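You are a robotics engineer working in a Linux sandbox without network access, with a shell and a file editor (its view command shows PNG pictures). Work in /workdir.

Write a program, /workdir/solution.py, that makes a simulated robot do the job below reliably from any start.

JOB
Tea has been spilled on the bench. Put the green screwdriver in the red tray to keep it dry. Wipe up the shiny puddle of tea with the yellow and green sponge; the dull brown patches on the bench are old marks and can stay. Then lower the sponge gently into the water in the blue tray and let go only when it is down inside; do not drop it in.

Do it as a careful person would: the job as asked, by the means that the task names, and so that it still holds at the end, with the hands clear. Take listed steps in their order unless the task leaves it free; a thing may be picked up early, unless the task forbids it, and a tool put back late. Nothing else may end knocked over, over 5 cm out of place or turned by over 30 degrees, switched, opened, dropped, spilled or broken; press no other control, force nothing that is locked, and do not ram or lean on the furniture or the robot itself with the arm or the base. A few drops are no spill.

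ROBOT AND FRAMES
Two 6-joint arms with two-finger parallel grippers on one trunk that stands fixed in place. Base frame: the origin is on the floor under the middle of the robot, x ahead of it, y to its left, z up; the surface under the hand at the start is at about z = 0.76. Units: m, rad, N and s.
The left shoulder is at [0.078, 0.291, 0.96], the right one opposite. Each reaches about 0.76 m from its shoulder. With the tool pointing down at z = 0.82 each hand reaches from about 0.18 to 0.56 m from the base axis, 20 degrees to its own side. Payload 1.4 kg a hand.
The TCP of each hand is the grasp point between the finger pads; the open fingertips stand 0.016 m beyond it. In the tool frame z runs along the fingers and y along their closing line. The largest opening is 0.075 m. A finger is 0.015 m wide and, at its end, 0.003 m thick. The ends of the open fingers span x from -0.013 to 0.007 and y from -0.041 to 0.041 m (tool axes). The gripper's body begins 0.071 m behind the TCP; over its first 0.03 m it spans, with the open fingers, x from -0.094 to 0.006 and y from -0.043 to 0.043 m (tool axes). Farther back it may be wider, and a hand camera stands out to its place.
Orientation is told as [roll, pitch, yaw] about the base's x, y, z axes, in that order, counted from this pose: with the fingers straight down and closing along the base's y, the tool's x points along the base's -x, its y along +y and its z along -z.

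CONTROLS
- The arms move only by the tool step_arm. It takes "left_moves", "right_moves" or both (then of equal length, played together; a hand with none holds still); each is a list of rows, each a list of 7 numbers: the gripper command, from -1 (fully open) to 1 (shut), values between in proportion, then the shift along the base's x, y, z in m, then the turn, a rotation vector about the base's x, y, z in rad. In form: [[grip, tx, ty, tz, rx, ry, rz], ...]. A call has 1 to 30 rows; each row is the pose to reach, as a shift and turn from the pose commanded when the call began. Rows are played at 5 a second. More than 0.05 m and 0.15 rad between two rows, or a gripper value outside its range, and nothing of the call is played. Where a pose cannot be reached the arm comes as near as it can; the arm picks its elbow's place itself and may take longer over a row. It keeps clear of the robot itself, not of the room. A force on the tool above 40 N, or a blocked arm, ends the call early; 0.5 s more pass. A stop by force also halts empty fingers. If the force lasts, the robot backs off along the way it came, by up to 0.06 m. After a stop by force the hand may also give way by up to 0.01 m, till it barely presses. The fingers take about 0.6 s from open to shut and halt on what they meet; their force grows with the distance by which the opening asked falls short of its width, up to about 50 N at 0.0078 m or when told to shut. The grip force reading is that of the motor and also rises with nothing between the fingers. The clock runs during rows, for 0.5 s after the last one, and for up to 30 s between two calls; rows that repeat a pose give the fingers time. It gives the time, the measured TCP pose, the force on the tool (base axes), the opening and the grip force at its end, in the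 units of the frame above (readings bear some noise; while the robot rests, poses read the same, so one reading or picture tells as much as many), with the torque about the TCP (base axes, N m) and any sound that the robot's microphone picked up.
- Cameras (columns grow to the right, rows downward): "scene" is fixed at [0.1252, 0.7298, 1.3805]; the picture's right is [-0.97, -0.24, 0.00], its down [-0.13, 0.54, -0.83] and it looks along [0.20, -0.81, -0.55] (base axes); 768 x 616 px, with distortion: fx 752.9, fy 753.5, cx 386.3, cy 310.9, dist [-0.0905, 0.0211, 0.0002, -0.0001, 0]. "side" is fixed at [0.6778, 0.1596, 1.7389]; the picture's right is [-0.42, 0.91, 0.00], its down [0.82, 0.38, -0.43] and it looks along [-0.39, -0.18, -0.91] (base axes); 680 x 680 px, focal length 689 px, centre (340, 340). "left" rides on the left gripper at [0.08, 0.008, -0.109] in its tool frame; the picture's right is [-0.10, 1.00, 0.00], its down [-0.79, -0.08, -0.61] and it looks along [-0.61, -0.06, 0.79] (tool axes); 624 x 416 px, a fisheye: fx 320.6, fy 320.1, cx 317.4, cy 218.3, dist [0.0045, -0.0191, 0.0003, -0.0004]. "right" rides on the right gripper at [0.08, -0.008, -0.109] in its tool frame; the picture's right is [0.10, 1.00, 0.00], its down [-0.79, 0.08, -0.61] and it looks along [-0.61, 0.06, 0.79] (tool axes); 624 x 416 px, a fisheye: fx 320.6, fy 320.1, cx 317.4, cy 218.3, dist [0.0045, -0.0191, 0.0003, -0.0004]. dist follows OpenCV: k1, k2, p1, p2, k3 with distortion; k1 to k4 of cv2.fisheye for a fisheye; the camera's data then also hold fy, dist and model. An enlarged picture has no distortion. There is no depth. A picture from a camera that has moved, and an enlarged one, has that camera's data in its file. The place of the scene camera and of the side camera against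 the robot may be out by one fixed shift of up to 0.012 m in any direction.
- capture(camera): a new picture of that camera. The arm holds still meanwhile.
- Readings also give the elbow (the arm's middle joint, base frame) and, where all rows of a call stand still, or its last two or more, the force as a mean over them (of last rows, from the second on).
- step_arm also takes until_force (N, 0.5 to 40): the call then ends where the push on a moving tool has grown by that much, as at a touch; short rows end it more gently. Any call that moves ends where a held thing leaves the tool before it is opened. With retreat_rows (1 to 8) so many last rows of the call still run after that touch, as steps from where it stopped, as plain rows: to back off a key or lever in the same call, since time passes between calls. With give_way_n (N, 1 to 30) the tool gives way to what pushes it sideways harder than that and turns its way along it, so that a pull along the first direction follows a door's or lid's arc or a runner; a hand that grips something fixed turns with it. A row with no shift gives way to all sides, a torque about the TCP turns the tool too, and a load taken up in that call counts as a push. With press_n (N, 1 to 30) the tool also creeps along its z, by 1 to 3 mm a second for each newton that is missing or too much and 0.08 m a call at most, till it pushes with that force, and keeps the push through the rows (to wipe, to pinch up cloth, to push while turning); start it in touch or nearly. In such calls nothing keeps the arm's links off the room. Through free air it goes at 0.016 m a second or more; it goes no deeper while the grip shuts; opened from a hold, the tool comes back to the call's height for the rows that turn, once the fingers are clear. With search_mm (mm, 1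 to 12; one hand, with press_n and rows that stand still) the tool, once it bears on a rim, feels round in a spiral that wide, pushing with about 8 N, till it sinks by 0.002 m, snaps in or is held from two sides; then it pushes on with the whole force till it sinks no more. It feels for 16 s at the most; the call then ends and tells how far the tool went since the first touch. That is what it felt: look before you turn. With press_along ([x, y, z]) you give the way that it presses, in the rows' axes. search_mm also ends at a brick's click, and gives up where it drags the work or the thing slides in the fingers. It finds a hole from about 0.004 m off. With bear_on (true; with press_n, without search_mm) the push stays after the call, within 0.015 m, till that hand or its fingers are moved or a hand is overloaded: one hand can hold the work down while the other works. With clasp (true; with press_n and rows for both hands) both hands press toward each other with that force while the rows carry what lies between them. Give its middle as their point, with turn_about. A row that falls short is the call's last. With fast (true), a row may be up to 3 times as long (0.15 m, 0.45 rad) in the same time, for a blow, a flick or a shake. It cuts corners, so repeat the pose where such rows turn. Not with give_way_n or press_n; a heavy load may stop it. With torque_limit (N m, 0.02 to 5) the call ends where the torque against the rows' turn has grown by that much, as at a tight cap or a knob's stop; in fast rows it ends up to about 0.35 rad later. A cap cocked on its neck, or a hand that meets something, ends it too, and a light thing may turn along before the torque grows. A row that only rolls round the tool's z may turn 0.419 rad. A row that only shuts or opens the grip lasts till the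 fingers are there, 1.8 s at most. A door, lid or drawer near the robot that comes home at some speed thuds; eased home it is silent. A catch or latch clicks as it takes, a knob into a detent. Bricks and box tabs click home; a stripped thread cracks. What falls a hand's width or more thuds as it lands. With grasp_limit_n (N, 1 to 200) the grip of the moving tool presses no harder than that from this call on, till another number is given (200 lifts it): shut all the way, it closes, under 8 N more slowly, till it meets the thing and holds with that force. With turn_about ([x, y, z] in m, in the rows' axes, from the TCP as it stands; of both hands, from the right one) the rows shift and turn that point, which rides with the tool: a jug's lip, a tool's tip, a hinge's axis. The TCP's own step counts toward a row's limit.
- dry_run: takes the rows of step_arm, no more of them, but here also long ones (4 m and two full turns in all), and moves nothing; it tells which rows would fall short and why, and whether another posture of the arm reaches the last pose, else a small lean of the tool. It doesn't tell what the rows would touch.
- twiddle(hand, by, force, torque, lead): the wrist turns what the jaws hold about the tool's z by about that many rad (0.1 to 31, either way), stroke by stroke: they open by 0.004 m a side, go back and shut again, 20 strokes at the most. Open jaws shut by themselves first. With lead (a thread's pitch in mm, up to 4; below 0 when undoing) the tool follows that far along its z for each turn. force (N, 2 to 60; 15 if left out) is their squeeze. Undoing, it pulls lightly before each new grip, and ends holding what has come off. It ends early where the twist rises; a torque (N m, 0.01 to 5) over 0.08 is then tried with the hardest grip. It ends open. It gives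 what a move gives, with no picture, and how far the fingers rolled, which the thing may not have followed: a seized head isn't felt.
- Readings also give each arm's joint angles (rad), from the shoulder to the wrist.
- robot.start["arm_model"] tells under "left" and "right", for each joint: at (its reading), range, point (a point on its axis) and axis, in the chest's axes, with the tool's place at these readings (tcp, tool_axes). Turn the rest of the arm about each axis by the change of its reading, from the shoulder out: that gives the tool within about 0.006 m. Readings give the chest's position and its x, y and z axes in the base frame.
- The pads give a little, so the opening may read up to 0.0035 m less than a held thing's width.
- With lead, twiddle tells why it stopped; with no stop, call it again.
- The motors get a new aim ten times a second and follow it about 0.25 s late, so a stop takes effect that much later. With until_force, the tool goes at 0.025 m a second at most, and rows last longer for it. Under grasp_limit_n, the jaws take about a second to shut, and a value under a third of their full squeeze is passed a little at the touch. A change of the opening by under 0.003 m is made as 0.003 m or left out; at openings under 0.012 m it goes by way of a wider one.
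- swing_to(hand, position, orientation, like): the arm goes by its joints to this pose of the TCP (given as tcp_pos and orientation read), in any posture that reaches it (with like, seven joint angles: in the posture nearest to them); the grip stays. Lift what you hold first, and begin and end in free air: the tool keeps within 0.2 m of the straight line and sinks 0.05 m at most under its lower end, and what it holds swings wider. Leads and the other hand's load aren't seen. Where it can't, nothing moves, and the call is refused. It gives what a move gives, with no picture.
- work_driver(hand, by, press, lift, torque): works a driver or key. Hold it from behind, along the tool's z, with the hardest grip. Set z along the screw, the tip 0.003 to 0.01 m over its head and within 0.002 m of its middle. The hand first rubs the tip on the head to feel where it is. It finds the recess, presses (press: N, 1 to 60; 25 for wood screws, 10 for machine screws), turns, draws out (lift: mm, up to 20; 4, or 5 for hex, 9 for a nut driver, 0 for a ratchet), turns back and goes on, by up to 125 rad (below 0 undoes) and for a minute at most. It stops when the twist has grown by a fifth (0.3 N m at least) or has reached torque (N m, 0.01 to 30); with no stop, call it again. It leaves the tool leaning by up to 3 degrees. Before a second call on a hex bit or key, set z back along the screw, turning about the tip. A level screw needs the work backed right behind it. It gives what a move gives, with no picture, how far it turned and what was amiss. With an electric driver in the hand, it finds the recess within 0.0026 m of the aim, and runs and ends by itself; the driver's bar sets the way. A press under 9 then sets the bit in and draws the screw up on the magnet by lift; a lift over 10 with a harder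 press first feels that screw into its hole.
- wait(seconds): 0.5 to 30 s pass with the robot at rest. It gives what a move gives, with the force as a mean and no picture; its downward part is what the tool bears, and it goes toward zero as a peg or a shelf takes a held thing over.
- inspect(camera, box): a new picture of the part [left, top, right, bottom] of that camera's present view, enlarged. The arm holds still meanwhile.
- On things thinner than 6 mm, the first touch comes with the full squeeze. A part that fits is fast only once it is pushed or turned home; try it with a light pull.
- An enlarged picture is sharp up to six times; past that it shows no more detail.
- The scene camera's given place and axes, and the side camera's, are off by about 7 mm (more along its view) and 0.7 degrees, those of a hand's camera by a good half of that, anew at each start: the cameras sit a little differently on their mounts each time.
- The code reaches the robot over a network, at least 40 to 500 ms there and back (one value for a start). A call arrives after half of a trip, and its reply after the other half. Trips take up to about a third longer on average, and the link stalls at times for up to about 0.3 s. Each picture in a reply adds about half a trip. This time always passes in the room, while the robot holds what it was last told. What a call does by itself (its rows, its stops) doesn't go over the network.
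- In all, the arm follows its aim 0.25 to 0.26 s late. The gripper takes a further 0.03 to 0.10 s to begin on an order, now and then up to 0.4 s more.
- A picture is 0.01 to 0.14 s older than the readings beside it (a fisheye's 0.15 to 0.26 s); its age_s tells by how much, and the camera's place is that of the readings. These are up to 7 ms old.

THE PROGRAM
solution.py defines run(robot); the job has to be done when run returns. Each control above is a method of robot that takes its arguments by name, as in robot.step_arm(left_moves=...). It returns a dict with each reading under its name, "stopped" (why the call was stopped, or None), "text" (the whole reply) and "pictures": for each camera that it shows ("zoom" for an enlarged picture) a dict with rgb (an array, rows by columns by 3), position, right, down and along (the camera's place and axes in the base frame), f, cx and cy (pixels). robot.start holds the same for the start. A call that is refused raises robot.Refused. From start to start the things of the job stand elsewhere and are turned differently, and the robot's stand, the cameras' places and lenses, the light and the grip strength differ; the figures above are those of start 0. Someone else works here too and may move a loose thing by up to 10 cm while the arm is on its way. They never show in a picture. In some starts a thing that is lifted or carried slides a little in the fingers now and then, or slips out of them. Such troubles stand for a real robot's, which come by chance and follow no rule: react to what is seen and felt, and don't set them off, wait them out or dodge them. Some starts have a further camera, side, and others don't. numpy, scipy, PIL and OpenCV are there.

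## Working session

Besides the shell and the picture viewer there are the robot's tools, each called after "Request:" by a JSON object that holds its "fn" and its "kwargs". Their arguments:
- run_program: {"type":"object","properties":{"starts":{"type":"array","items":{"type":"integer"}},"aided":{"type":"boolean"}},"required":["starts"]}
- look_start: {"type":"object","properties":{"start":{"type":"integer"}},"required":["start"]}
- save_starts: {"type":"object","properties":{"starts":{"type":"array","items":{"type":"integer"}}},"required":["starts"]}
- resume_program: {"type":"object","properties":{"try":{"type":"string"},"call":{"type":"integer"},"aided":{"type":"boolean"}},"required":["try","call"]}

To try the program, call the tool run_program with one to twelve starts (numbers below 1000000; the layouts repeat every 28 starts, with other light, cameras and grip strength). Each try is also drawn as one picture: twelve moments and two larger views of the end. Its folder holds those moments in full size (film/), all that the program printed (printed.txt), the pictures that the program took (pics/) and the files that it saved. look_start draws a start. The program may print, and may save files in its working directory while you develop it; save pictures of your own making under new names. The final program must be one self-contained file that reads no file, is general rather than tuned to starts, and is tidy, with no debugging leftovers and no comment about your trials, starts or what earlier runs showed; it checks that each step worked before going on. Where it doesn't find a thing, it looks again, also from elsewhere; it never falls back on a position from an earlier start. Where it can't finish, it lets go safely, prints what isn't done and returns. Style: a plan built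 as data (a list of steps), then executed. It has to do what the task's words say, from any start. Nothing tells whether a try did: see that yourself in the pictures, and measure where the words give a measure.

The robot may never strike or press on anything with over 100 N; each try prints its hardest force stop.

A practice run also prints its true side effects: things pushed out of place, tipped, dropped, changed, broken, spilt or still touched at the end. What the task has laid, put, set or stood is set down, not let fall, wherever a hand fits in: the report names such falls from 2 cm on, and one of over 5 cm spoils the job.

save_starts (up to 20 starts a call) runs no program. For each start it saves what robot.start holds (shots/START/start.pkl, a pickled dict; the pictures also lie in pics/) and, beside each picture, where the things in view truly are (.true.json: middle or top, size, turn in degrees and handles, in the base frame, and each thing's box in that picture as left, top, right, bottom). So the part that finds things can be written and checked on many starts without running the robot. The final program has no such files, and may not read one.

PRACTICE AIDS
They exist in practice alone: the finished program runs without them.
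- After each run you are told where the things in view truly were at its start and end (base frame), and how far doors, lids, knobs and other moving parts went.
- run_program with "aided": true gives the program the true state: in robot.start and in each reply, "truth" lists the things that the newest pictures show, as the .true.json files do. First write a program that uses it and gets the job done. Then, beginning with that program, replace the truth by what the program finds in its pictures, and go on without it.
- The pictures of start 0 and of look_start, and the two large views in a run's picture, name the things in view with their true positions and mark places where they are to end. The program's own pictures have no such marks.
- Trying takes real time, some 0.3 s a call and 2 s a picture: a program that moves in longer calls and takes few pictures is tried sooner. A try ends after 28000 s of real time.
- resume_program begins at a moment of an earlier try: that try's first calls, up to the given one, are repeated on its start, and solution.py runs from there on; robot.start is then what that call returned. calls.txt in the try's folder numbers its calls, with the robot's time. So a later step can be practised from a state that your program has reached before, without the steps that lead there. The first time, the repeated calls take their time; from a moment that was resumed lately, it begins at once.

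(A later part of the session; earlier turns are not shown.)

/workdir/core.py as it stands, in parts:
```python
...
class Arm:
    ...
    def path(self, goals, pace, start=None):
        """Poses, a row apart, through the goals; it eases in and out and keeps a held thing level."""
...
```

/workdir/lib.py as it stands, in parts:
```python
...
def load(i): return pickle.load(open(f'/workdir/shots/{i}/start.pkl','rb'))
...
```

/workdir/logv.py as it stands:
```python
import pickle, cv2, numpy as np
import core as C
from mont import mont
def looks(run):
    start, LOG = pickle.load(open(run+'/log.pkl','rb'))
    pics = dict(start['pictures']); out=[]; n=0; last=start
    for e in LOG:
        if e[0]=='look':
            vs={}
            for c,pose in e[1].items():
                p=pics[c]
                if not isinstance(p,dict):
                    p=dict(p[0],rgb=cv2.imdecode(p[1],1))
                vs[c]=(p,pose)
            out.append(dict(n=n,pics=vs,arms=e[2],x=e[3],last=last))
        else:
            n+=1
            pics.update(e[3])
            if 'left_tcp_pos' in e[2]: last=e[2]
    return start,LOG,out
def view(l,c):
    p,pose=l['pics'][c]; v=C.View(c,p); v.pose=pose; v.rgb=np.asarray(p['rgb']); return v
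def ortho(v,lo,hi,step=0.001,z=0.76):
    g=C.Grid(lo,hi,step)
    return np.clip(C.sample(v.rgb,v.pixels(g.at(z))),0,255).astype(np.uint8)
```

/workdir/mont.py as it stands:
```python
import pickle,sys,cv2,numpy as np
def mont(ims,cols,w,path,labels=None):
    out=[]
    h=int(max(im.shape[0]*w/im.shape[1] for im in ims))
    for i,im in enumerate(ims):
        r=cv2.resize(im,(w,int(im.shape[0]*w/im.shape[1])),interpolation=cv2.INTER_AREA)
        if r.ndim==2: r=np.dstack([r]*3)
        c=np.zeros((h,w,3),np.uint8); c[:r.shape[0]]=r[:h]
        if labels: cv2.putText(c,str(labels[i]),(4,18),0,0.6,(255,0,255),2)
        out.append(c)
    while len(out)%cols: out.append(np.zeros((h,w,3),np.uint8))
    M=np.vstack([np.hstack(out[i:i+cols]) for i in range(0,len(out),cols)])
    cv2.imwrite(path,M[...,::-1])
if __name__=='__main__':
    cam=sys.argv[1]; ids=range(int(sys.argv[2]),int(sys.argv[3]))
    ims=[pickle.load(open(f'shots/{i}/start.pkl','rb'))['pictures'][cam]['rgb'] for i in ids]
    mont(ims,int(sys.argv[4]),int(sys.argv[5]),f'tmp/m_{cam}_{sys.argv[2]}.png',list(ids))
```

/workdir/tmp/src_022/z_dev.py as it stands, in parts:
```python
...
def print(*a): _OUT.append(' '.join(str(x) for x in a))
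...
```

View /workdir/tmp/m2.png

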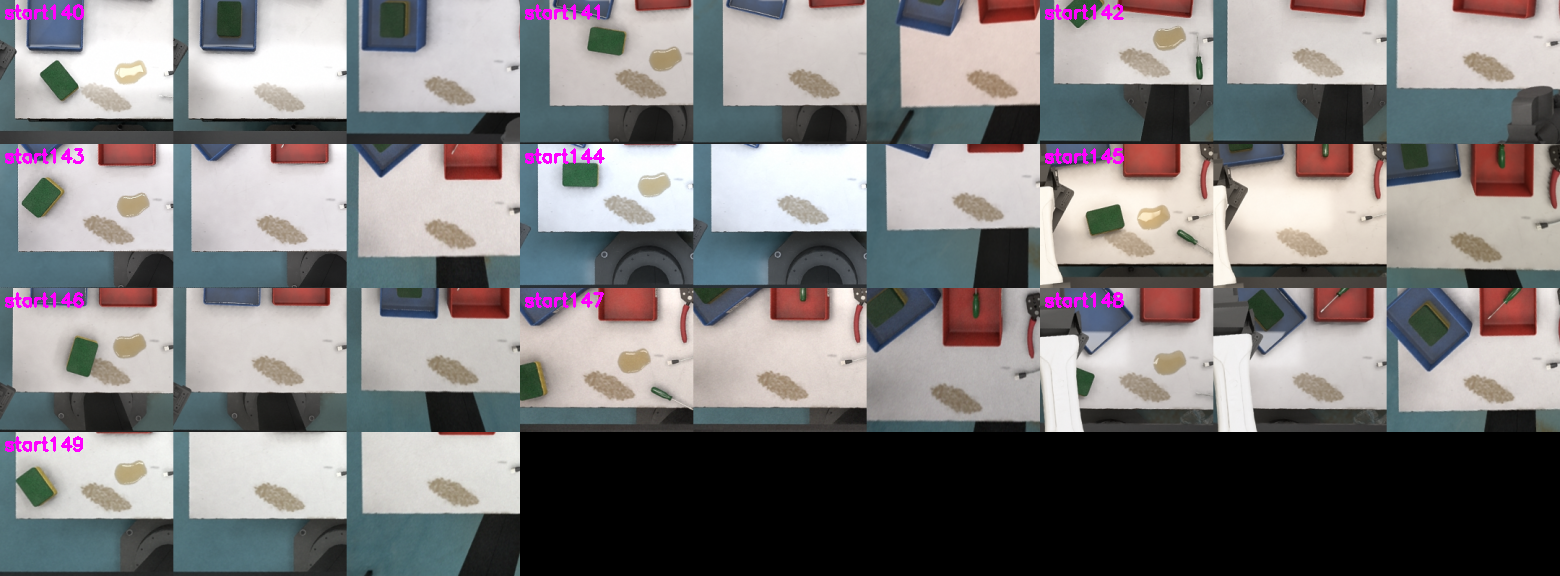

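View /workdir/tmp/m1.png

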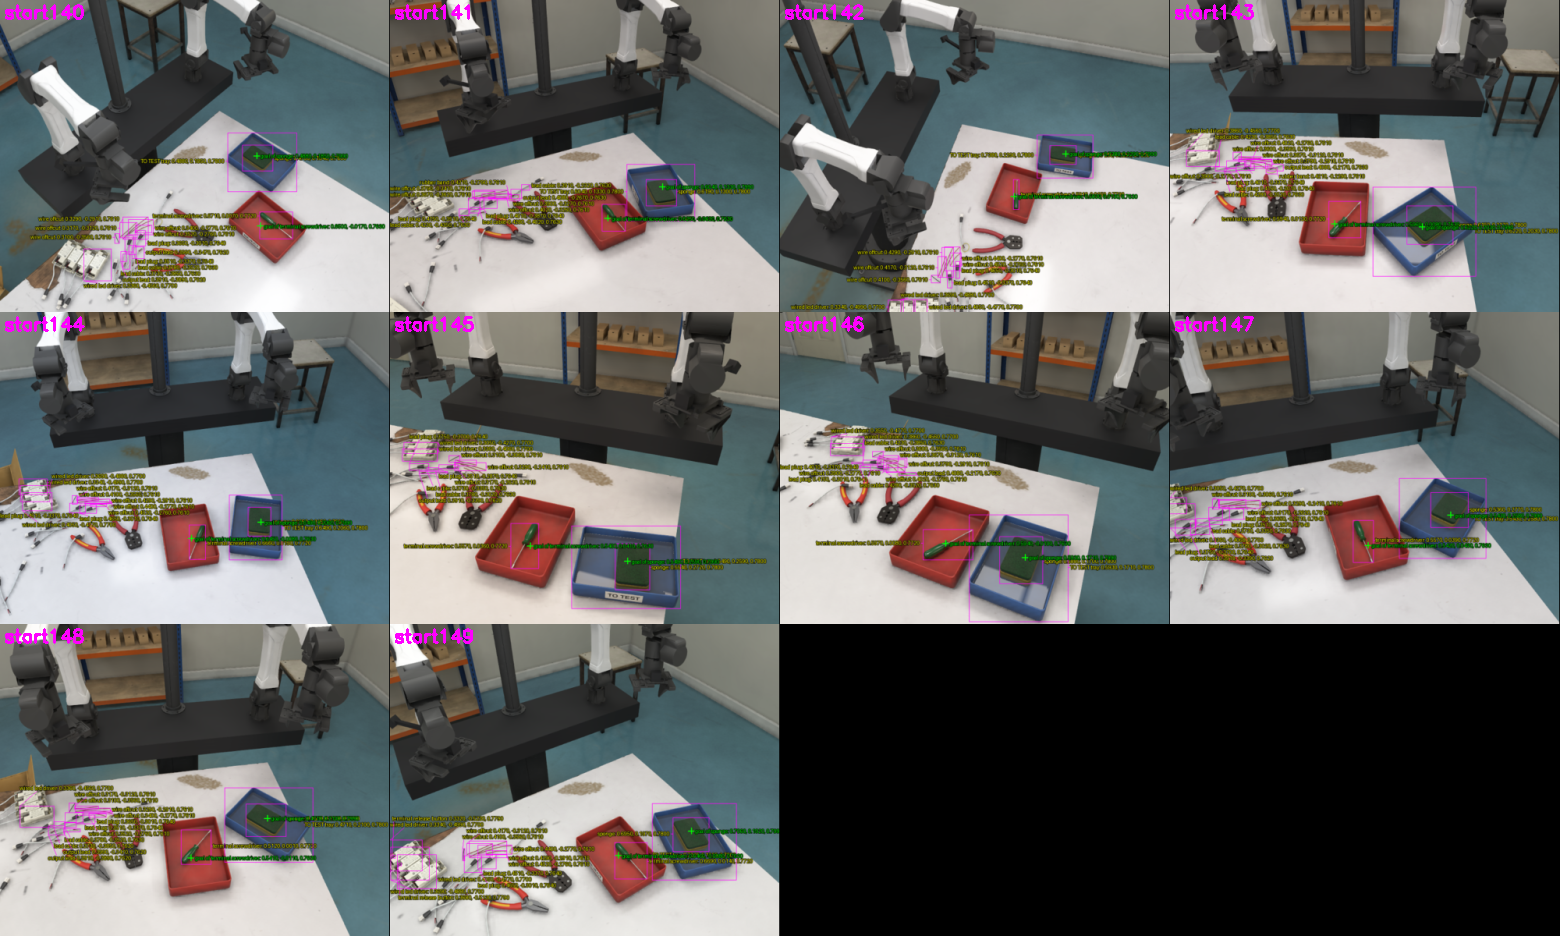

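Request:
{"fn": "run_program", "kwargs": {"starts": [150,151,152,153,154,155,156,157]}}

```text
start 150: the program ran to its end; ended at 177 s after 143 calls; force stops 0; side effects: none; picture: runs/024_start150/film.png
truly, at the start (base frame, m): terminal screwdriver middle [0.277, -0.232, 0.768], turned -63.0 degrees; tray reject top [0.59, -0.01, 0.763], turned 0.0 degrees; sponge middle [0.36, 0.258, 0.776]; TO TEST tray middle [0.637, 0.207, 0.78], turned 58.0 degrees; lead plug middle [0.378, -0.131, 0.764], turned to 0.0 degrees (shut 0.0, open 75.0); lead cable middle [0.391, -0.182, 0.763], turned to -0.0 degrees (shut 0.0, open 75.0); output lead middle [0.408, -0.217, 0.763], turned -141.0 degrees; rubber band middle [0.421, -0.229, 0.761], turned -90.0 degrees; wire offcut middle [0.39, -0.277, 0.761], turned -90.0 degrees; wire offcut middle [0.402, -0.276, 0.761], turned -90.0 degrees; wire offcut middle [0.379, -0.291, 0.761], turned -90.0 degrees; crimping pliers middle [0.517, -0.17, 0.766], turned 12.0 degrees; wire offcut middle [0.367, -0.312, 0.761], turned -90.0 degrees; lead plug middle [0.415, -0.301, 0.764], turned to -0.1 degrees (shut 0.0, open 75.0); crimping pliers handle middle [0.521, -0.198, 0.766], turned to 0.0 degrees (shut 0.0, open 32.0); lead plug middle [0.401, -0.337, 0.764], turned to -0.1 degrees (shut 0.0, open 75.0)
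truly, at the end (base frame, m): terminal screwdriver middle [0.606, 0.004, 0.772], turned -14.0 degrees; tray reject top [0.596, -0.008, 0.763], turned 0.0 degrees; sponge middle [0.632, 0.189, 0.78]; TO TEST tray middle [0.637, 0.207, 0.78], turned 58.0 degrees; wire offcut middle [0.36, -0.356, 0.761], turned -90.0 degrees; wire offcut middle [0.367, -0.312, 0.761], turned -90.0 degrees; wire offcut middle [0.379, -0.291, 0.761], turned -90.0 degrees; lead plug middle [0.401, -0.337, 0.764], turned to -0.1 degrees (shut 0.0, open 75.0); wire offcut middle [0.39, -0.277, 0.761], turned -90.0 degrees; wire offcut middle [0.402, -0.276, 0.761], turned -90.0 degrees; lead plug middle [0.415, -0.301, 0.764], turned to -0.1 degrees (shut 0.0, open 75.0); lead cable middle [0.428, -0.352, 0.763], turned to -0.1 degrees (shut 0.0, open 75.0); lead cable middle [0.423, -0.385, 0.763], turned to -0.1 degrees (shut 0.0, open 75.0); wired led driver middle [0.386, -0.456, 0.77], turned 16.0 degrees; wired led driver middle [0.355, -0.477, 0.77], turned 16.0 degrees; wired led driver middle [0.319, -0.488, 0.77], turned 16.0 degrees
truly, parts that move: lead plug turns from 0 (shut) to 75 (open) degrees: 0 at the start, 0 to 0 on the way, 0 at the end; lead cable turns from 0 (shut) to 75 (open) degrees: -0 at the start, -0 to -0 on the way, -0 at the end; lead plug turns from 0 (shut) to 75 (open) degrees: -0.1 at the start, -0.1 to -0.1 on the way, -0.1 at the end; crimping pliers handle turns from 0 (shut) to 32 (open) degrees: 0 at the start, 0 to 0 on the way, 0 at the end; lead plug turns from 0 (shut) to 75 (open) degrees: -0.1 at the start, -0.1 to -0.1 on the way, -0.1 at the end; lead cable turns from 0 (shut) to 75 (open) degrees: -0.1 at the start, -0.1 to -0.1 on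 the way, -0.1 at the end; lead cable turns from 0 (shut) to 75 (open) degrees: -0.1 at the start, -0.1 to -0.1 on the way, -0.1 at the end; lead cable turns from 0 (shut) to 75 (open) degrees: -0 at the start, -0 to -0 on the way, -0 at the end
Done: find the things and the puddle
Setback: the screwdriver has moved
Done: put the screwdriver in the red tray
Done: look the bench over again
Done: wipe up the tea with the sponge
Done: lower the sponge into the water in the blue tray
Done: draw the hands clear and check the trays

start 151: the program ran to its end; ended at 204 s after 120 calls; force stops 0; side effects: none; picture: runs/024_start151/film.png
truly, at the start (base frame, m): terminal screwdriver middle [0.252, -0.259, 0.768], turned -128.0 degrees; tray reject top [0.54, -0.01, 0.763], turned 0.0 degrees; sponge middle [0.322, 0.102, 0.776]; TO TEST tray middle [0.596, 0.211, 0.78], turned -133.0 degrees; lead plug middle [0.328, -0.131, 0.764], turned to 0.0 degrees (shut 0.0, open 75.0); lead cable middle [0.341, -0.182, 0.763], turned to -0.0 degrees (shut 0.0, open 75.0); output lead middle [0.358, -0.217, 0.763], turned -141.0 degrees; rubber band middle [0.371, -0.229, 0.761], turned -90.0 degrees; crimping pliers middle [0.467, -0.17, 0.766], turned 12.0 degrees; wire offcut middle [0.34, -0.277, 0.761], turned -90.0 degrees; wire offcut middle [0.352, -0.276, 0.761], turned -90.0 degrees; wire offcut middle [0.329, -0.291, 0.761], turned -90.0 degrees; crimping pliers handle middle [0.471, -0.198, 0.766], turned to 0.0 degrees (shut 0.0, open 32.0); wire offcut middle [0.317, -0.312, 0.761], turned -90.0 degrees; lead plug middle [0.365, -0.301, 0.764], turned to -0.1 degrees (shut 0.0, open 75.0); REJECT tray middle [0.54, -0.01, 0.78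], turned 0.0 degrees
truly, at the end (base frame, m): terminal screwdriver middle [0.575, -0.014, 0.772], turned -46.0 degrees; tray reject top [0.543, -0.009, 0.763], turned 0.0 degrees; sponge middle [0.594, 0.208, 0.78]; TO TEST tray middle [0.596, 0.211, 0.78], turned -133.0 degrees; wire offcut middle [0.317, -0.312, 0.761], turned -90.0 degrees; wire offcut middle [0.31, -0.356, 0.761], turned -90.0 degrees; wire offcut middle [0.329, -0.291, 0.761], turned -90.0 degrees; lead plug middle [0.351, -0.337, 0.764], turned to -0.1 degrees (shut 0.0, open 75.0); wire offcut middle [0.34, -0.277, 0.761], turned -90.0 degrees; lead plug middle [0.365, -0.301, 0.764], turned to -0.1 degrees (shut 0.0, open 75.0); wire offcut middle [0.352, -0.276, 0.761], turned -90.0 degrees; lead cable middle [0.378, -0.352, 0.763], turned to -0.1 degrees (shut 0.0, open 75.0); lead cable middle [0.373, -0.385, 0.763], turned to -0.1 degrees (shut 0.0, open 75.0); output lead middle [0.399, -0.347, 0.762], turned -10.0 degrees; output lead middle [0.391, -0.389, 0.762], turned -153.0 degrees; lead plug middle [0.375, -0.42, 0.764], turned to -0.0 degrees (shut 0.0, open 75.0)
truly, parts that move: lead plug turns from 0 (shut) to 75 (open) degrees: 0 at the start, 0 to 0 on the way, 0 at the end; lead cable turns from 0 (shut) to 75 (open) degrees: -0 at the start, -0 to -0 on the way, -0 at the end; crimping pliers handle turns from 0 (shut) to 32 (open) degrees: 0 at the start, 0 to 0 on the way, 0 at the end; lead plug turns from 0 (shut) to 75 (open) degrees: -0.1 at the start, -0.1 to -0.1 on the way, -0.1 at the end; lead plug turns from 0 (shut) to 75 (open) degrees: -0.1 at the start, -0.1 to -0.1 on the way, -0.1 at the end; lead cable turns from 0 (shut) to 75 (open) degrees: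 -0.1 at the start, -0.1 to -0.1 on the way, -0.1 at the end; lead cable turns from 0 (shut) to 75 (open) degrees: -0.1 at the start, -0.1 to -0.1 on the way, -0.1 at the end; lead plug turns from 0 (shut) to 75 (open) degrees: -0 at the start, -0 to -0 on the way, -0 at the end
Done: find the things and the puddle
Done: put the screwdriver in the red tray
Done: look the bench over again
Done: wipe up the tea with the sponge
Done: lower the sponge into the water in the blue tray
Done: draw the hands clear and check the trays

start 152: the program ran to its end; ended at 171 s after 119 calls; force stops 0; side effects: none; picture: runs/024_start152/film.png
truly, at the start (base frame, m): terminal screwdriver middle [0.26, -0.23, 0.768], turned -77.0 degrees; tray reject top [0.54, -0.01, 0.763], turned 0.0 degrees; sponge middle [0.352, 0.243, 0.776]; TO TEST tray middle [0.53, 0.225, 0.78], turned -165.0 degrees; lead plug middle [0.328, -0.131, 0.764], turned to 0.0 degrees (shut 0.0, open 75.0); lead cable middle [0.341, -0.182, 0.763], turned to -0.0 degrees (shut 0.0, open 75.0); output lead middle [0.358, -0.217, 0.763], turned -141.0 degrees; rubber band middle [0.371, -0.229, 0.761], turned -90.0 degrees; wire offcut middle [0.34, -0.277, 0.761], turned -90.0 degrees; crimping pliers middle [0.467, -0.17, 0.766], turned 12.0 degrees; wire offcut middle [0.352, -0.276, 0.761], turned -90.0 degrees; wire offcut middle [0.329, -0.291, 0.761], turned -90.0 degrees; crimping pliers handle middle [0.471, -0.198, 0.766], turned to 0.0 degrees (shut 0.0, open 32.0); wire offcut middle [0.317, -0.312, 0.761], turned -90.0 degrees; lead plug middle [0.365, -0.301, 0.764], turned to -0.1 degrees (shut 0.0, open 75.0); REJECT tray middle [0.54, -0.01, 0.78], turned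 0.0 degrees
truly, at the end (base frame, m): terminal screwdriver middle [0.542, -0.016, 0.772], turned -150.0 degrees; tray reject top [0.543, -0.008, 0.763], turned 0.0 degrees; sponge middle [0.525, 0.22, 0.78]; TO TEST tray middle [0.53, 0.225, 0.78], turned -165.0 degrees; wire offcut middle [0.317, -0.312, 0.761], turned -90.0 degrees; wire offcut middle [0.31, -0.356, 0.761], turned -90.0 degrees; wire offcut middle [0.329, -0.291, 0.761], turned -90.0 degrees; lead plug middle [0.351, -0.337, 0.764], turned to -0.1 degrees (shut 0.0, open 75.0); wire offcut middle [0.34, -0.277, 0.761], turned -90.0 degrees; lead plug middle [0.365, -0.301, 0.764], turned to -0.1 degrees (shut 0.0, open 75.0); wire offcut middle [0.352, -0.276, 0.761], turned -90.0 degrees; lead cable middle [0.378, -0.352, 0.763], turned to -0.1 degrees (shut 0.0, open 75.0); lead cable middle [0.373, -0.385, 0.763], turned to -0.1 degrees (shut 0.0, open 75.0); output lead middle [0.399, -0.347, 0.762], turned -10.0 degrees; output lead middle [0.391, -0.389, 0.762], turned -153.0 degrees; output lead middle [0.358, -0.217, 0.763], turned -141.0 degrees
truly, parts that move: lead plug turns from 0 (shut) to 75 (open) degrees: 0 at the start, 0 to 0 on the way, 0 at the end; lead cable turns from 0 (shut) to 75 (open) degrees: -0 at the start, -0 to -0 on the way, -0 at the end; crimping pliers handle turns from 0 (shut) to 32 (open) degrees: 0 at the start, 0 to 0 on the way, 0 at the end; lead plug turns from 0 (shut) to 75 (open) degrees: -0.1 at the start, -0.1 to -0.1 on the way, -0.1 at the end; lead plug turns from 0 (shut) to 75 (open) degrees: -0.1 at the start, -0.1 to -0.1 on the way, -0.1 at the end; lead cable turns from 0 (shut) to 75 (open) degrees: -0.1 at the start, -0.1 to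 -0.1 on the way, -0.1 at the end; lead cable turns from 0 (shut) to 75 (open) degrees: -0.1 at the start, -0.1 to -0.1 on the way, -0.1 at the end; lead plug turns from 0 (shut) to 75 (open) degrees: -0 at the start, -0 to -0 on the way, -0 at the end
Done: find the things and the puddle
Done: put the screwdriver in the red tray
Done: look the bench over again
Done: wipe up the tea with the sponge
Done: lower the sponge into the water in the blue tray
Done: draw the hands clear and check the trays

start 153: the program ran to its end; ended at 155 s after 121 calls; force stops 0; side effects: none; picture: runs/024_start153/film.png
truly, at the start (base frame, m): terminal screwdriver middle [0.314, -0.107, 0.768], turned 95.0 degrees; tray reject top [0.64, -0.01, 0.763], turned 0.0 degrees; sponge middle [0.381, 0.216, 0.776]; TO TEST tray middle [0.627, 0.186, 0.78], turned 160.0 degrees; lead plug middle [0.428, -0.131, 0.764], turned to 0.0 degrees (shut 0.0, open 75.0); lead cable middle [0.441, -0.182, 0.763], turned to -0.0 degrees (shut 0.0, open 75.0); output lead middle [0.458, -0.217, 0.763], turned -141.0 degrees; rubber band middle [0.471, -0.229, 0.761], turned -90.0 degrees; wire offcut middle [0.441, -0.276, 0.761], turned -90.0 degrees; wire offcut middle [0.429, -0.291, 0.761], turned -90.0 degrees; wire offcut middle [0.452, -0.276, 0.761], turned -90.0 degrees; wire offcut middle [0.417, -0.312, 0.761], turned -90.0 degrees; lead plug middle [0.465, -0.3, 0.764], turned to -0.1 degrees (shut 0.0, open 75.0); crimping pliers middle [0.567, -0.17, 0.766], turned 12.0 degrees; wire offcut middle [0.41, -0.355, 0.761], turned -90.0 degrees; lead plug middle [0.451, -0.337, 0.764], turned to -0.1 degrees (shut 0.0, open 75.0)
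truly, at the end (base frame, m): terminal screwdriver middle [0.668, 0.004, 0.772], turned 5.0 degrees; tray reject top [0.64, -0.01, 0.763], turned 0.0 degrees; sponge middle [0.623, 0.192, 0.78]; TO TEST tray middle [0.627, 0.186, 0.78], turned 160.0 degrees; wire offcut middle [0.41, -0.355, 0.761], turned -90.0 degrees; wire offcut middle [0.417, -0.312, 0.761], turned -90.0 degrees; wire offcut middle [0.429, -0.291, 0.761], turned -90.0 degrees; wire offcut middle [0.441, -0.276, 0.761], turned -90.0 degrees; lead plug middle [0.451, -0.337, 0.764], turned to -0.1 degrees (shut 0.0, open 75.0); wire offcut middle [0.452, -0.276, 0.761], turned -90.0 degrees; wired led driver middle [0.334, -0.499, 0.77], turned 15.0 degrees; lead plug middle [0.465, -0.3, 0.764], turned to -0.1 degrees (shut 0.0, open 75.0); wired led driver middle [0.369, -0.488, 0.77], turned 16.0 degrees; wired led driver middle [0.405, -0.477, 0.77], turned 16.0 degrees; terminal release button middle [0.333, -0.523, 0.779], slid to -0.0 (shut 0.0, open 0.002); terminal release button middle [0.368, -0.513, 0.779], slid to -0.0 (shut 0.0, open 0.002)
truly, parts that move: lead plug turns from 0 (shut) to 75 (open) degrees: 0 at the start, 0 to 0 on the way, 0 at the end; lead cable turns from 0 (shut) to 75 (open) degrees: -0 at the start, -0.1 to -0 on the way, -0 at the end; lead plug turns from 0 (shut) to 75 (open) degrees: -0.1 at the start, -0.1 to -0.1 on the way, -0.1 at the end; lead plug turns from 0 (shut) to 75 (open) degrees: -0.1 at the start, -0.1 to -0.1 on the way, -0.1 at the end; terminal release button slides from 0 (shut) to 2 (open) mm: -0 at the start, -0 to -0 on the way, -0 at the end; lead cable turns from 0 (shut) to 75 (open) degrees: -0 at the start, -0 to -0 on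 the way, -0 at the end; lead cable turns from 0 (shut) to 75 (open) degrees: -0.1 at the start, -0.1 to -0.1 on the way, -0.1 at the end; crimping pliers handle turns from 0 (shut) to 32 (open) degrees: 0 at the start, 0 to 0 on the way, 0 at the end
Done: find the things and the puddle
Done: put the screwdriver in the red tray
Done: look the bench over again
Done: wipe up the tea with the sponge
Done: lower the sponge into the water in the blue tray
Done: draw the hands clear and check the trays

start 154: the program ran to its end; ended at 166 s after 120 calls; force stops 0; side effects: none; picture: runs/024_start154/film.png
truly, at the start (base frame, m): terminal screwdriver middle [0.314, -0.245, 0.768], turned -39.0 degrees; tray reject top [0.621, -0.069, 0.763], turned 174.0 degrees; sponge middle [0.336, 0.15, 0.776]; TO TEST tray middle [0.539, 0.13, 0.78], turned -3.0 degrees; lead plug middle [0.378, -0.181, 0.764], turned to 0.0 degrees (shut 0.0, open 75.0); lead cable middle [0.391, -0.232, 0.763], turned to -0.0 degrees (shut 0.0, open 75.0); output lead middle [0.408, -0.267, 0.763], turned -141.0 degrees; rubber band middle [0.421, -0.279, 0.761], turned -90.0 degrees; wire offcut middle [0.39, -0.327, 0.761], turned -90.0 degrees; wire offcut middle [0.402, -0.326, 0.761], turned -90.0 degrees; wire offcut middle [0.379, -0.341, 0.761], turned -90.0 degrees; crimping pliers middle [0.517, -0.22, 0.766], turned 12.0 degrees; wire offcut middle [0.367, -0.362, 0.761], turned -90.0 degrees; lead plug middle [0.415, -0.351, 0.764], turned to -0.1 degrees (shut 0.0, open 75.0); crimping pliers handle middle [0.521, -0.248, 0.766], turned to 0.0 degrees (shut 0.0, open 32.0); lead plug middle [0.401, -0.387, 0.764], turned to -0.1 degrees (shut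 0.0, open 75.0)
truly, at the end (base frame, m): terminal screwdriver middle [0.61, -0.055, 0.772], turned 130.0 degrees; tray reject top [0.623, -0.068, 0.763], turned 174.0 degrees; sponge middle [0.537, 0.128, 0.78]; TO TEST tray middle [0.539, 0.13, 0.78], turned -3.0 degrees; wire offcut middle [0.367, -0.362, 0.761], turned -90.0 degrees; wire offcut middle [0.379, -0.341, 0.761], turned -90.0 degrees; wire offcut middle [0.39, -0.327, 0.761], turned -90.0 degrees; wire offcut middle [0.402, -0.326, 0.761], turned -90.0 degrees; wire offcut middle [0.36, -0.406, 0.761], turned -90.0 degrees; lead plug middle [0.415, -0.351, 0.764], turned to -0.1 degrees (shut 0.0, open 75.0); lead plug middle [0.401, -0.387, 0.764], turned to -0.1 degrees (shut 0.0, open 75.0); output lead middle [0.408, -0.267, 0.763], turned -141.0 degrees; lead cable middle [0.391, -0.232, 0.763], turned to -0.0 degrees (shut 0.0, open 75.0); rubber band middle [0.421, -0.279, 0.761], turned -90.0 degrees; lead cable middle [0.428, -0.402, 0.763], turned to -0.1 degrees (shut 0.0, open 75.0); lead plug middle [0.378, -0.181, 0.764], turned to 0.0 degrees (shut 0.0, open 75.0)
truly, parts that move: lead plug turns from 0 (shut) to 75 (open) degrees: 0 at the start, 0 to 0 on the way, 0 at the end; lead cable turns from 0 (shut) to 75 (open) degrees: -0 at the start, -0 to -0 on the way, -0 at the end; lead plug turns from 0 (shut) to 75 (open) degrees: -0.1 at the start, -0.1 to -0.1 on the way, -0.1 at the end; crimping pliers handle turns from 0 (shut) to 32 (open) degrees: 0 at the start, 0 to 0 on the way, 0 at the end; lead plug turns from 0 (shut) to 75 (open) degrees: -0.1 at the start, -0.1 to -0.1 on the way, -0.1 at the end; lead cable turns from 0 (shut) to 75 (open) degrees: -0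 at the start, -0 to -0 on the way, -0 at the end; lead cable turns from 0 (shut) to 75 (open) degrees: -0.1 at the start, -0.1 to -0.1 on the way, -0.1 at the end; flat nose pliers handle turns from 0 (shut) to 32 (open) degrees: -0 at the start, -0 to -0 on the way, -0 at the end
Done: find the things and the puddle
Done: put the screwdriver in the red tray
Done: look the bench over again
Done: wipe up the tea with the sponge
Done: lower the sponge into the water in the blue tray
Done: draw the hands clear and check the trays

start 155: the program ran to its end; ended at 400 s after 319 calls; force stops 0; side effects: sponge was laid on the spill, not wiped over it; picture: runs/024_start155/film.png
truly, at the start (base frame, m): terminal screwdriver middle [0.254, -0.217, 0.768], turned -151.0 degrees; tray reject top [0.558, -0.001, 0.763], turned 3.0 degrees; sponge middle [0.342, 0.237, 0.776]; TO TEST tray middle [0.543, 0.224, 0.78], turned -91.0 degrees; lead plug middle [0.328, -0.131, 0.764], turned to 0.0 degrees (shut 0.0, open 75.0); lead cable middle [0.341, -0.182, 0.763], turned to -0.0 degrees (shut 0.0, open 75.0); output lead middle [0.358, -0.217, 0.763], turned -141.0 degrees; rubber band middle [0.371, -0.229, 0.761], turned -90.0 degrees; wire offcut middle [0.341, -0.276, 0.761], turned -90.0 degrees; crimping pliers middle [0.467, -0.17, 0.766], turned 12.0 degrees; wire offcut middle [0.352, -0.276, 0.761], turned -90.0 degrees; wire offcut middle [0.329, -0.291, 0.761], turned -90.0 degrees; crimping pliers handle middle [0.471, -0.198, 0.766], turned to 0.0 degrees (shut 0.0, open 32.0); wire offcut middle [0.317, -0.312, 0.761], turned -90.0 degrees; lead plug middle [0.365, -0.3, 0.764], turned to -0.1 degrees (shut 0.0, open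 75.0); lead plug middle [0.351, -0.337, 0.764], turned to -0.1 degrees (shut 0.0, open 75.0)
truly, at the end (base frame, m): terminal screwdriver middle [0.591, -0.004, 0.772], turned -42.0 degrees; tray reject top [0.562, 0.0, 0.763], turned 3.0 degrees; sponge middle [0.33, 0.244, 0.793]; TO TEST tray middle [0.543, 0.224, 0.78], turned -91.0 degrees; wire offcut middle [0.31, -0.355, 0.761], turned -90.0 degrees; wire offcut middle [0.317, -0.312, 0.761], turned -90.0 degrees; lead plug middle [0.351, -0.337, 0.764], turned to -0.1 degrees (shut 0.0, open 75.0); wire offcut middle [0.329, -0.291, 0.761], turned -90.0 degrees; lead plug middle [0.365, -0.3, 0.764], turned to -0.1 degrees (shut 0.0, open 75.0); wire offcut middle [0.341, -0.276, 0.761], turned -90.0 degrees; lead cable middle [0.378, -0.352, 0.763], turned to -0.1 degrees (shut 0.0, open 75.0); wire offcut middle [0.352, -0.276, 0.761], turned -90.0 degrees; lead cable middle [0.373, -0.385, 0.763], turned to -0.1 degrees (shut 0.0, open 75.0); output lead middle [0.399, -0.347, 0.762], turned -10.0 degrees; output lead middle [0.391, -0.389, 0.762], turned -153.0 degrees; wired led driver middle [0.336, -0.456, 0.77], turned 16.0 degrees
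truly, parts that move: lead plug turns from 0 (shut) to 75 (open) degrees: 0 at the start, 0 to 0 on the way, 0 at the end; lead cable turns from 0 (shut) to 75 (open) degrees: -0 at the start, -0 to -0 on the way, -0 at the end; crimping pliers handle turns from 0 (shut) to 32 (open) degrees: 0 at the start, 0 to 0 on the way, 0 at the end; lead plug turns from 0 (shut) to 75 (open) degrees: -0.1 at the start, -0.1 to -0.1 on the way, -0.1 at the end; lead plug turns from 0 (shut) to 75 (open) degrees: -0.1 at the start, -0.1 to -0.1 on the way, -0.1 at the end; lead cable turns from 0 (shut) to 75 (open) degrees: -0.1 at the start, -0.1 to -0.1 on the way, -0.1 at the end; lead cable turns from 0 (shut) to 75 (open) degrees: -0.1 at the start, -0.1 to -0.1 on the way, -0.1 at the end; lead cable turns from 0 (shut) to 75 (open) degrees: -0 at the start, -0 to -0 on the way, -0 at the end
Done: find the things and the puddle
Done: put the screwdriver in the red tray
Done: look the bench over again
Setback: the sponge has moved
Setback: cannot see the sponge
Setback: cannot see the sponge
Setback: cannot see the sponge
Setback: cannot see the sponge
Setback: cannot see the sponge
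Not done: wipe up the tea with the sponge
Not done: lower the sponge into the water in the blue tray
Not done: draw the hands clear and check the trays

start 156: the program ran to its end; ended at 195 s after 123 calls; force stops 0; side effects: none; picture: runs/024_start156/film.png
truly, at the start (base frame, m): terminal screwdriver middle [0.268, -0.102, 0.768], turned 162.0 degrees; tray reject top [0.537, 0.051, 0.763], turned -5.0 degrees; sponge middle [0.276, 0.262, 0.776]; TO TEST tray middle [0.459, 0.266, 0.78], turned -79.0 degrees; wired led driver middle [0.305, -0.427, 0.77], turned 16.0 degrees; wired led driver middle [0.336, -0.406, 0.77], turned 16.0 degrees; terminal release button middle [0.268, -0.463, 0.779], slid to -0.0 (shut 0.0, open 0.002); wired led driver middle [0.269, -0.438, 0.77], turned 16.0 degrees; output lead middle [0.341, -0.45, 0.774], turned 16.0 degrees; output lead middle [0.312, -0.47, 0.773], turned 16.0 degrees; output lead middle [0.279, -0.479, 0.774], turned 16.0 degrees; terminal release button middle [0.232, -0.473, 0.779], slid to -0.0 (shut 0.0, open 0.002); wired led driver middle [0.234, -0.449, 0.77], turned 15.0 degrees; lead plug middle [0.375, -0.37, 0.764], turned to -0.0 degrees (shut 0.0, open 75.0); lead cable middle [0.35, -0.489, 0.773], turned to 1.3 degrees (shut 0.0, open 75.0); lead cable middle [0.305, -0.506, 0.775], turned to 1.8 degrees (shut 0.0, open 75.0)
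truly, at the end (base frame, m): terminal screwdriver middle [0.559, 0.039, 0.772], turned -35.0 degrees; tray reject top [0.541, 0.053, 0.763], turned -5.0 degrees; sponge middle [0.468, 0.267, 0.78]; TO TEST tray middle [0.463, 0.268, 0.78], turned -78.0 degrees; wire offcut middle [0.31, -0.306, 0.761], turned -90.0 degrees; lead plug middle [0.351, -0.287, 0.764], turned to -0.1 degrees (shut 0.0, open 75.0); wired led driver middle [0.336, -0.406, 0.77], turned 16.0 degrees; wire offcut middle [0.317, -0.262, 0.761], turned -90.0 degrees; terminal release button middle [0.335, -0.431, 0.779], slid to -0.0 (shut 0.0, open 0.002); lead cable middle [0.373, -0.335, 0.763], turned to -0.1 degrees (shut 0.0, open 75.0); lead cable middle [0.378, -0.302, 0.763], turned to -0.1 degrees (shut 0.0, open 75.0); wired led driver middle [0.305, -0.427, 0.77], turned 16.0 degrees; lead plug middle [0.375, -0.37, 0.764], turned to -0.0 degrees (shut 0.0, open 75.0); wire offcut middle [0.329, -0.241, 0.761], turned -90.0 degrees; output lead middle [0.391, -0.339, 0.762], turned -153.0 degrees; terminal release button middle [0.304, -0.452, 0.779], slid to -0.0 (shut 0.0, open 0.002)
truly, parts that move: terminal release button slides from 0 (shut) to 2 (open) mm: -0 at the start, -0 to -0 on the way, -0 at the end; lead plug turns from 0 (shut) to 75 (open) degrees: -0 at the start, -0 to -0 on the way, -0 at the end; lead cable turns from 0 (shut) to 75 (open) degrees: 1.3 at the start, 1.3 to 1.3 on the way, 1.3 at the end; lead cable turns from 0 (shut) to 75 (open) degrees: 1.8 at the start, 1.8 to 1.8 on the way, 1.8 at the end; lead plug turns from 0 (shut) to 75 (open) degrees: -0.1 at the start, -0.1 to -0.1 on the way, -0.1 at the end; lead cable turns from 0 (shut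) to 75 (open) degrees: -0.1 at the start, -0.1 to -0.1 on the way, -0.1 at the end; lead plug turns from 0 (shut) to 75 (open) degrees: -0 at the start, -0 to -0 on the way, -0 at the end; lead cable turns from 0 (shut) to 75 (open) degrees: -0.1 at the start, -0.1 to -0.1 on the way, -0.1 at the end
Done: find the things and the puddle
Done: put the screwdriver in the red tray
Done: look the bench over again
Done: wipe up the tea with the sponge
Done: lower the sponge into the water in the blue tray
Done: draw the hands clear and check the trays

start 157: the program ran to its end; ended at 202 s after 124 calls; force stops 0; side effects: none; picture: runs/024_start157/film.png
truly, at the start (base frame, m): terminal screwdriver middle [0.246, -0.169, 0.768], turned -112.0 degrees; tray reject top [0.54, -0.01, 0.763], turned 0.0 degrees; sponge middle [0.279, 0.169, 0.776]; TO TEST tray middle [0.482, 0.211, 0.78], turned -76.0 degrees; lead plug middle [0.328, -0.131, 0.764], turned to 0.0 degrees (shut 0.0, open 75.0); lead cable middle [0.341, -0.182, 0.763], turned to -0.0 degrees (shut 0.0, open 75.0); output lead middle [0.358, -0.217, 0.763], turned -141.0 degrees; rubber band middle [0.371, -0.229, 0.761], turned -90.0 degrees; crimping pliers middle [0.467, -0.17, 0.766], turned 12.0 degrees; wire offcut middle [0.34, -0.277, 0.761], turned -90.0 degrees; wire offcut middle [0.352, -0.276, 0.761], turned -90.0 degrees; wire offcut middle [0.329, -0.291, 0.761], turned -90.0 degrees; crimping pliers handle middle [0.471, -0.198, 0.766], turned to 0.0 degrees (shut 0.0, open 32.0); wire offcut middle [0.317, -0.312, 0.761], turned -90.0 degrees; lead plug middle [0.365, -0.301, 0.764], turned to -0.1 degrees (shut 0.0, open 75.0); REJECT tray middle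 [0.54, -0.01, 0.78], turned 0.0 degrees
truly, at the end (base frame, m): terminal screwdriver middle [0.559, -0.008, 0.772], turned 0.0 degrees; tray reject top [0.541, -0.008, 0.763], turned 0.0 degrees; sponge middle [0.48, 0.233, 0.78]; TO TEST tray middle [0.482, 0.211, 0.78], turned -76.0 degrees; wire offcut middle [0.317, -0.312, 0.761], turned -90.0 degrees; wire offcut middle [0.31, -0.356, 0.761], turned -90.0 degrees; lead plug middle [0.351, -0.337, 0.764], turned to -0.1 degrees (shut 0.0, open 75.0); wire offcut middle [0.329, -0.291, 0.761], turned -90.0 degrees; wire offcut middle [0.34, -0.277, 0.761], turned -90.0 degrees; lead plug middle [0.365, -0.301, 0.764], turned to -0.1 degrees (shut 0.0, open 75.0); wire offcut middle [0.352, -0.276, 0.761], turned -90.0 degrees; lead cable middle [0.378, -0.352, 0.763], turned to -0.1 degrees (shut 0.0, open 75.0); lead cable middle [0.373, -0.385, 0.763], turned to -0.1 degrees (shut 0.0, open 75.0); output lead middle [0.399, -0.347, 0.762], turned -10.0 degrees; output lead middle [0.391, -0.389, 0.762], turned -153.0 degrees; lead plug middle [0.375, -0.42, 0.764], turned to -0.0 degrees (shut 0.0, open 75.0)
truly, parts that move: lead plug turns from 0 (shut) to 75 (open) degrees: 0 at the start, 0 to 0 on the way, 0 at the end; lead cable turns from 0 (shut) to 75 (open) degrees: -0 at the start, -0.1 to -0 on the way, -0 at the end; crimping pliers handle turns from 0 (shut) to 32 (open) degrees: 0 at the start, 0 to 0 on the way, 0 at the end; lead plug turns from 0 (shut) to 75 (open) degrees: -0.1 at the start, -0.1 to -0.1 on the way, -0.1 at the end; lead plug turns from 0 (shut) to 75 (open) degrees: -0.1 at the start, -0.1 to -0.1 on the way, -0.1 at the end; lead cable turns from 0 (shut) to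 75 (open) degrees: -0.1 at the start, -0.1 to -0.1 on the way, -0.1 at the end; lead cable turns from 0 (shut) to 75 (open) degrees: -0.1 at the start, -0.1 to -0.1 on the way, -0.1 at the end; lead plug turns from 0 (shut) to 75 (open) degrees: -0 at the start, -0 to -0 on the way, -0 at the end
Done: find the things and the puddle
Done: put the screwdriver in the red tray
Done: look the bench over again
Done: wipe up the tea with the sponge
Done: lower the sponge into the water in the blue tray
Done: draw the hands clear and check the trays
```

```bash
cd /workdir && sed -n 55,100p runs/024_start155/calls.txt | cut -c1-200; ls runs/024_start155/pics | grep png | sed -n 36,70p | tr '\n' ' '
```

```text
55 86.3 s step_arm
56 86.7 s capture
57 87.2 s capture
58 87.7 s capture
59 90.8 s step_arm
60 91.2 s capture
61 91.7 s capture
62 92.3 s capture
63 94.9 s step_arm
64 95.3 s capture
65 95.8 s capture
66 96.4 s capture
67 99.0 s step_arm
68 99.4 s capture
69 99.9 s capture
70 100.5 s capture
71 103.2 s step_arm
72 103.6 s capture
73 104.1 s capture
74 104.6 s capture
75 108.2 s step_arm
76 108.6 s capture
77 109.1 s capture
78 109.6 s capture
79 112.4 s step_arm
80 112.8 s capture
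81 113.3 s capture
82 113.9 s capture
83 116.5 s step_arm
84 119.8 s step_arm
85 124.0 s step_arm
86 124.4 s capture
87 124.9 s capture
88 125.4 s capture
89 126.0 s capture
90 127.5 s capture
91 128.0 s capture
92 128.5 s capture
93 129.1 s capture
94 130.6 s dry_run
95 133.5 s step_arm
96 133.9 s capture
97 134.4 s capture
98 135.0 s capture
99 138.7 s step_arm
100 139.1 s dry_run
058_left.png 059_right.png 066_scene.png 067_side.png 068_left.png 070_scene.png 071_side.png 072_left.png 074_scene.png 075_side.png 076_left.png 078_scene.png 079_side.png 080_left.png 082_scene.png 083_side.png 084_left.png 086_scene.png 087_side.png 088_left.png 090_scene.png 091_side.png 092_left.png 097_scene.png 098_side.png 099_left.png 100_right.png 101_scene.png 102_side.png 103_left.png 104_right.png 107_scene.png 108_side.png 109_left.png 114_scene.png 
```

View /workdir/runs/024_start155/film.png

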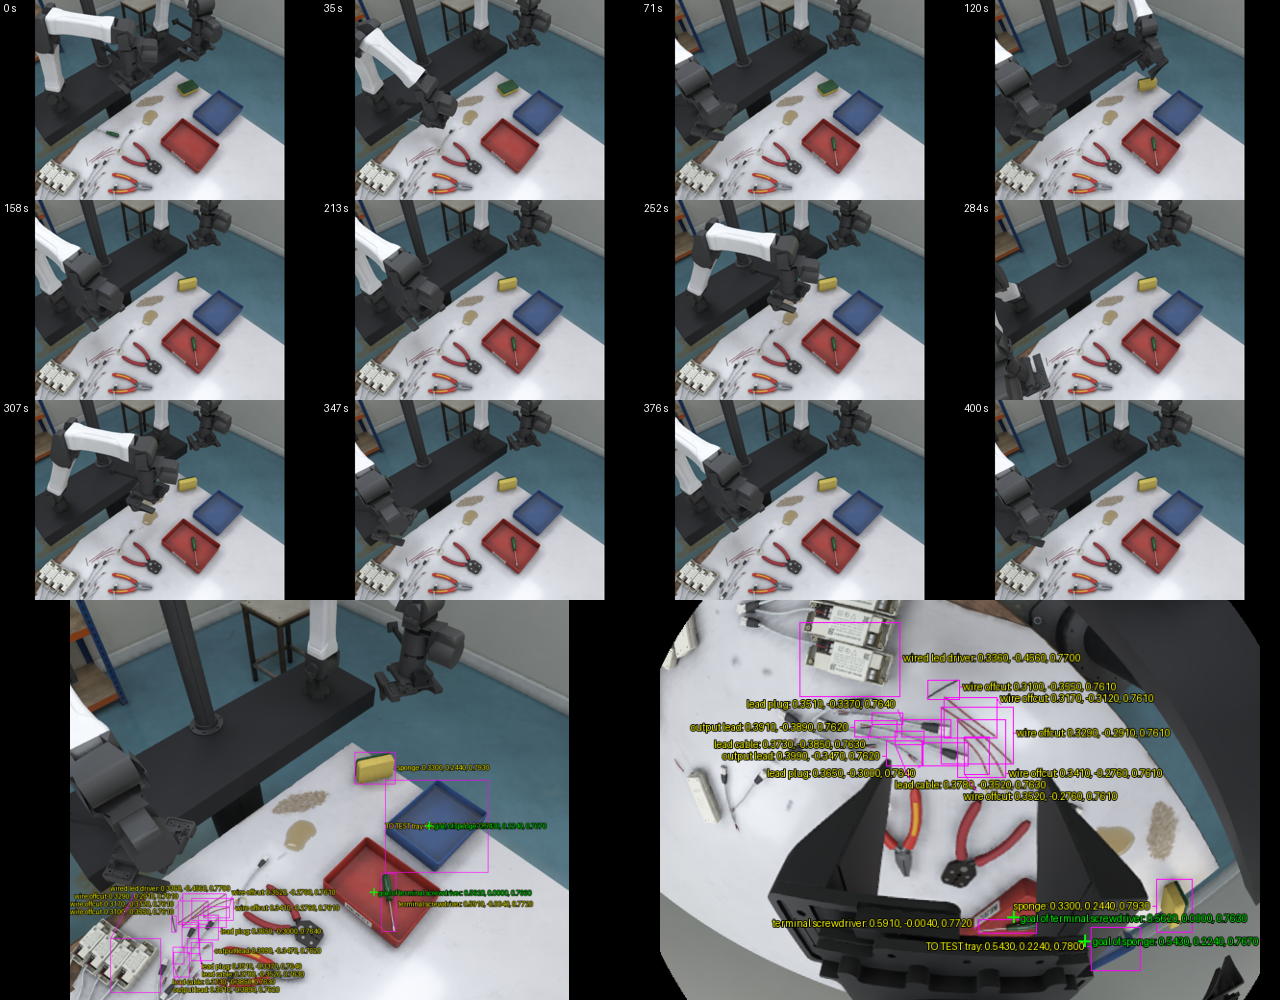

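```bash
cd /workdir && cat > tmp/t_seq.py <<'E'
import sys,glob; sys.path.insert(0,'/workdir')
from logv import *
run,cam,a,b=sys.argv[1],sys.argv[2],int(sys.argv[3]),int(sys.argv[4])
fs=[f for f in sorted(glob.glob(f'runs/{run}/pics/*_{cam}.png')) if a<=int(f.split('/')[-1][:3])<=b]
mont([cv2.imread(f)[...,::-1] for f in fs],int(sys.argv[5]) if len(sys.argv)>5 else 3,520,'tmp/m1.png',[f.split('/')[-1] for f in fs])
E
python3 tmp/t_seq.py 024_start155 left 66 99; for n in 068 072 076 080 084 088 092; do python3 -c "
import json;d=json.load(open('runs/024_start155/pics/${n}_left.json'));print('$n',[round(x,4) for x in d['position']],[round(x,3) for x in d['along']])"; done
```

```text
068 [0.2976, 0.084, 0.9405] [0.243, 0.823, -0.514]
072 [0.3062, 0.1031, 0.8894] [0.253, 0.829, -0.499]
076 [0.3011, 0.1079, 0.8843] [0.254, 0.829, -0.499]
080 [0.3021, 0.1083, 0.8846] [0.249, 0.832, -0.496]
084 [0.3062, 0.1071, 0.8896] [0.258, 0.829, -0.497]
088 [0.3062, 0.119, 0.8648] [0.26, 0.827, -0.498]
092 [0.3037, 0.1255, 0.8567] [0.281, 0.819, -0.501]
```

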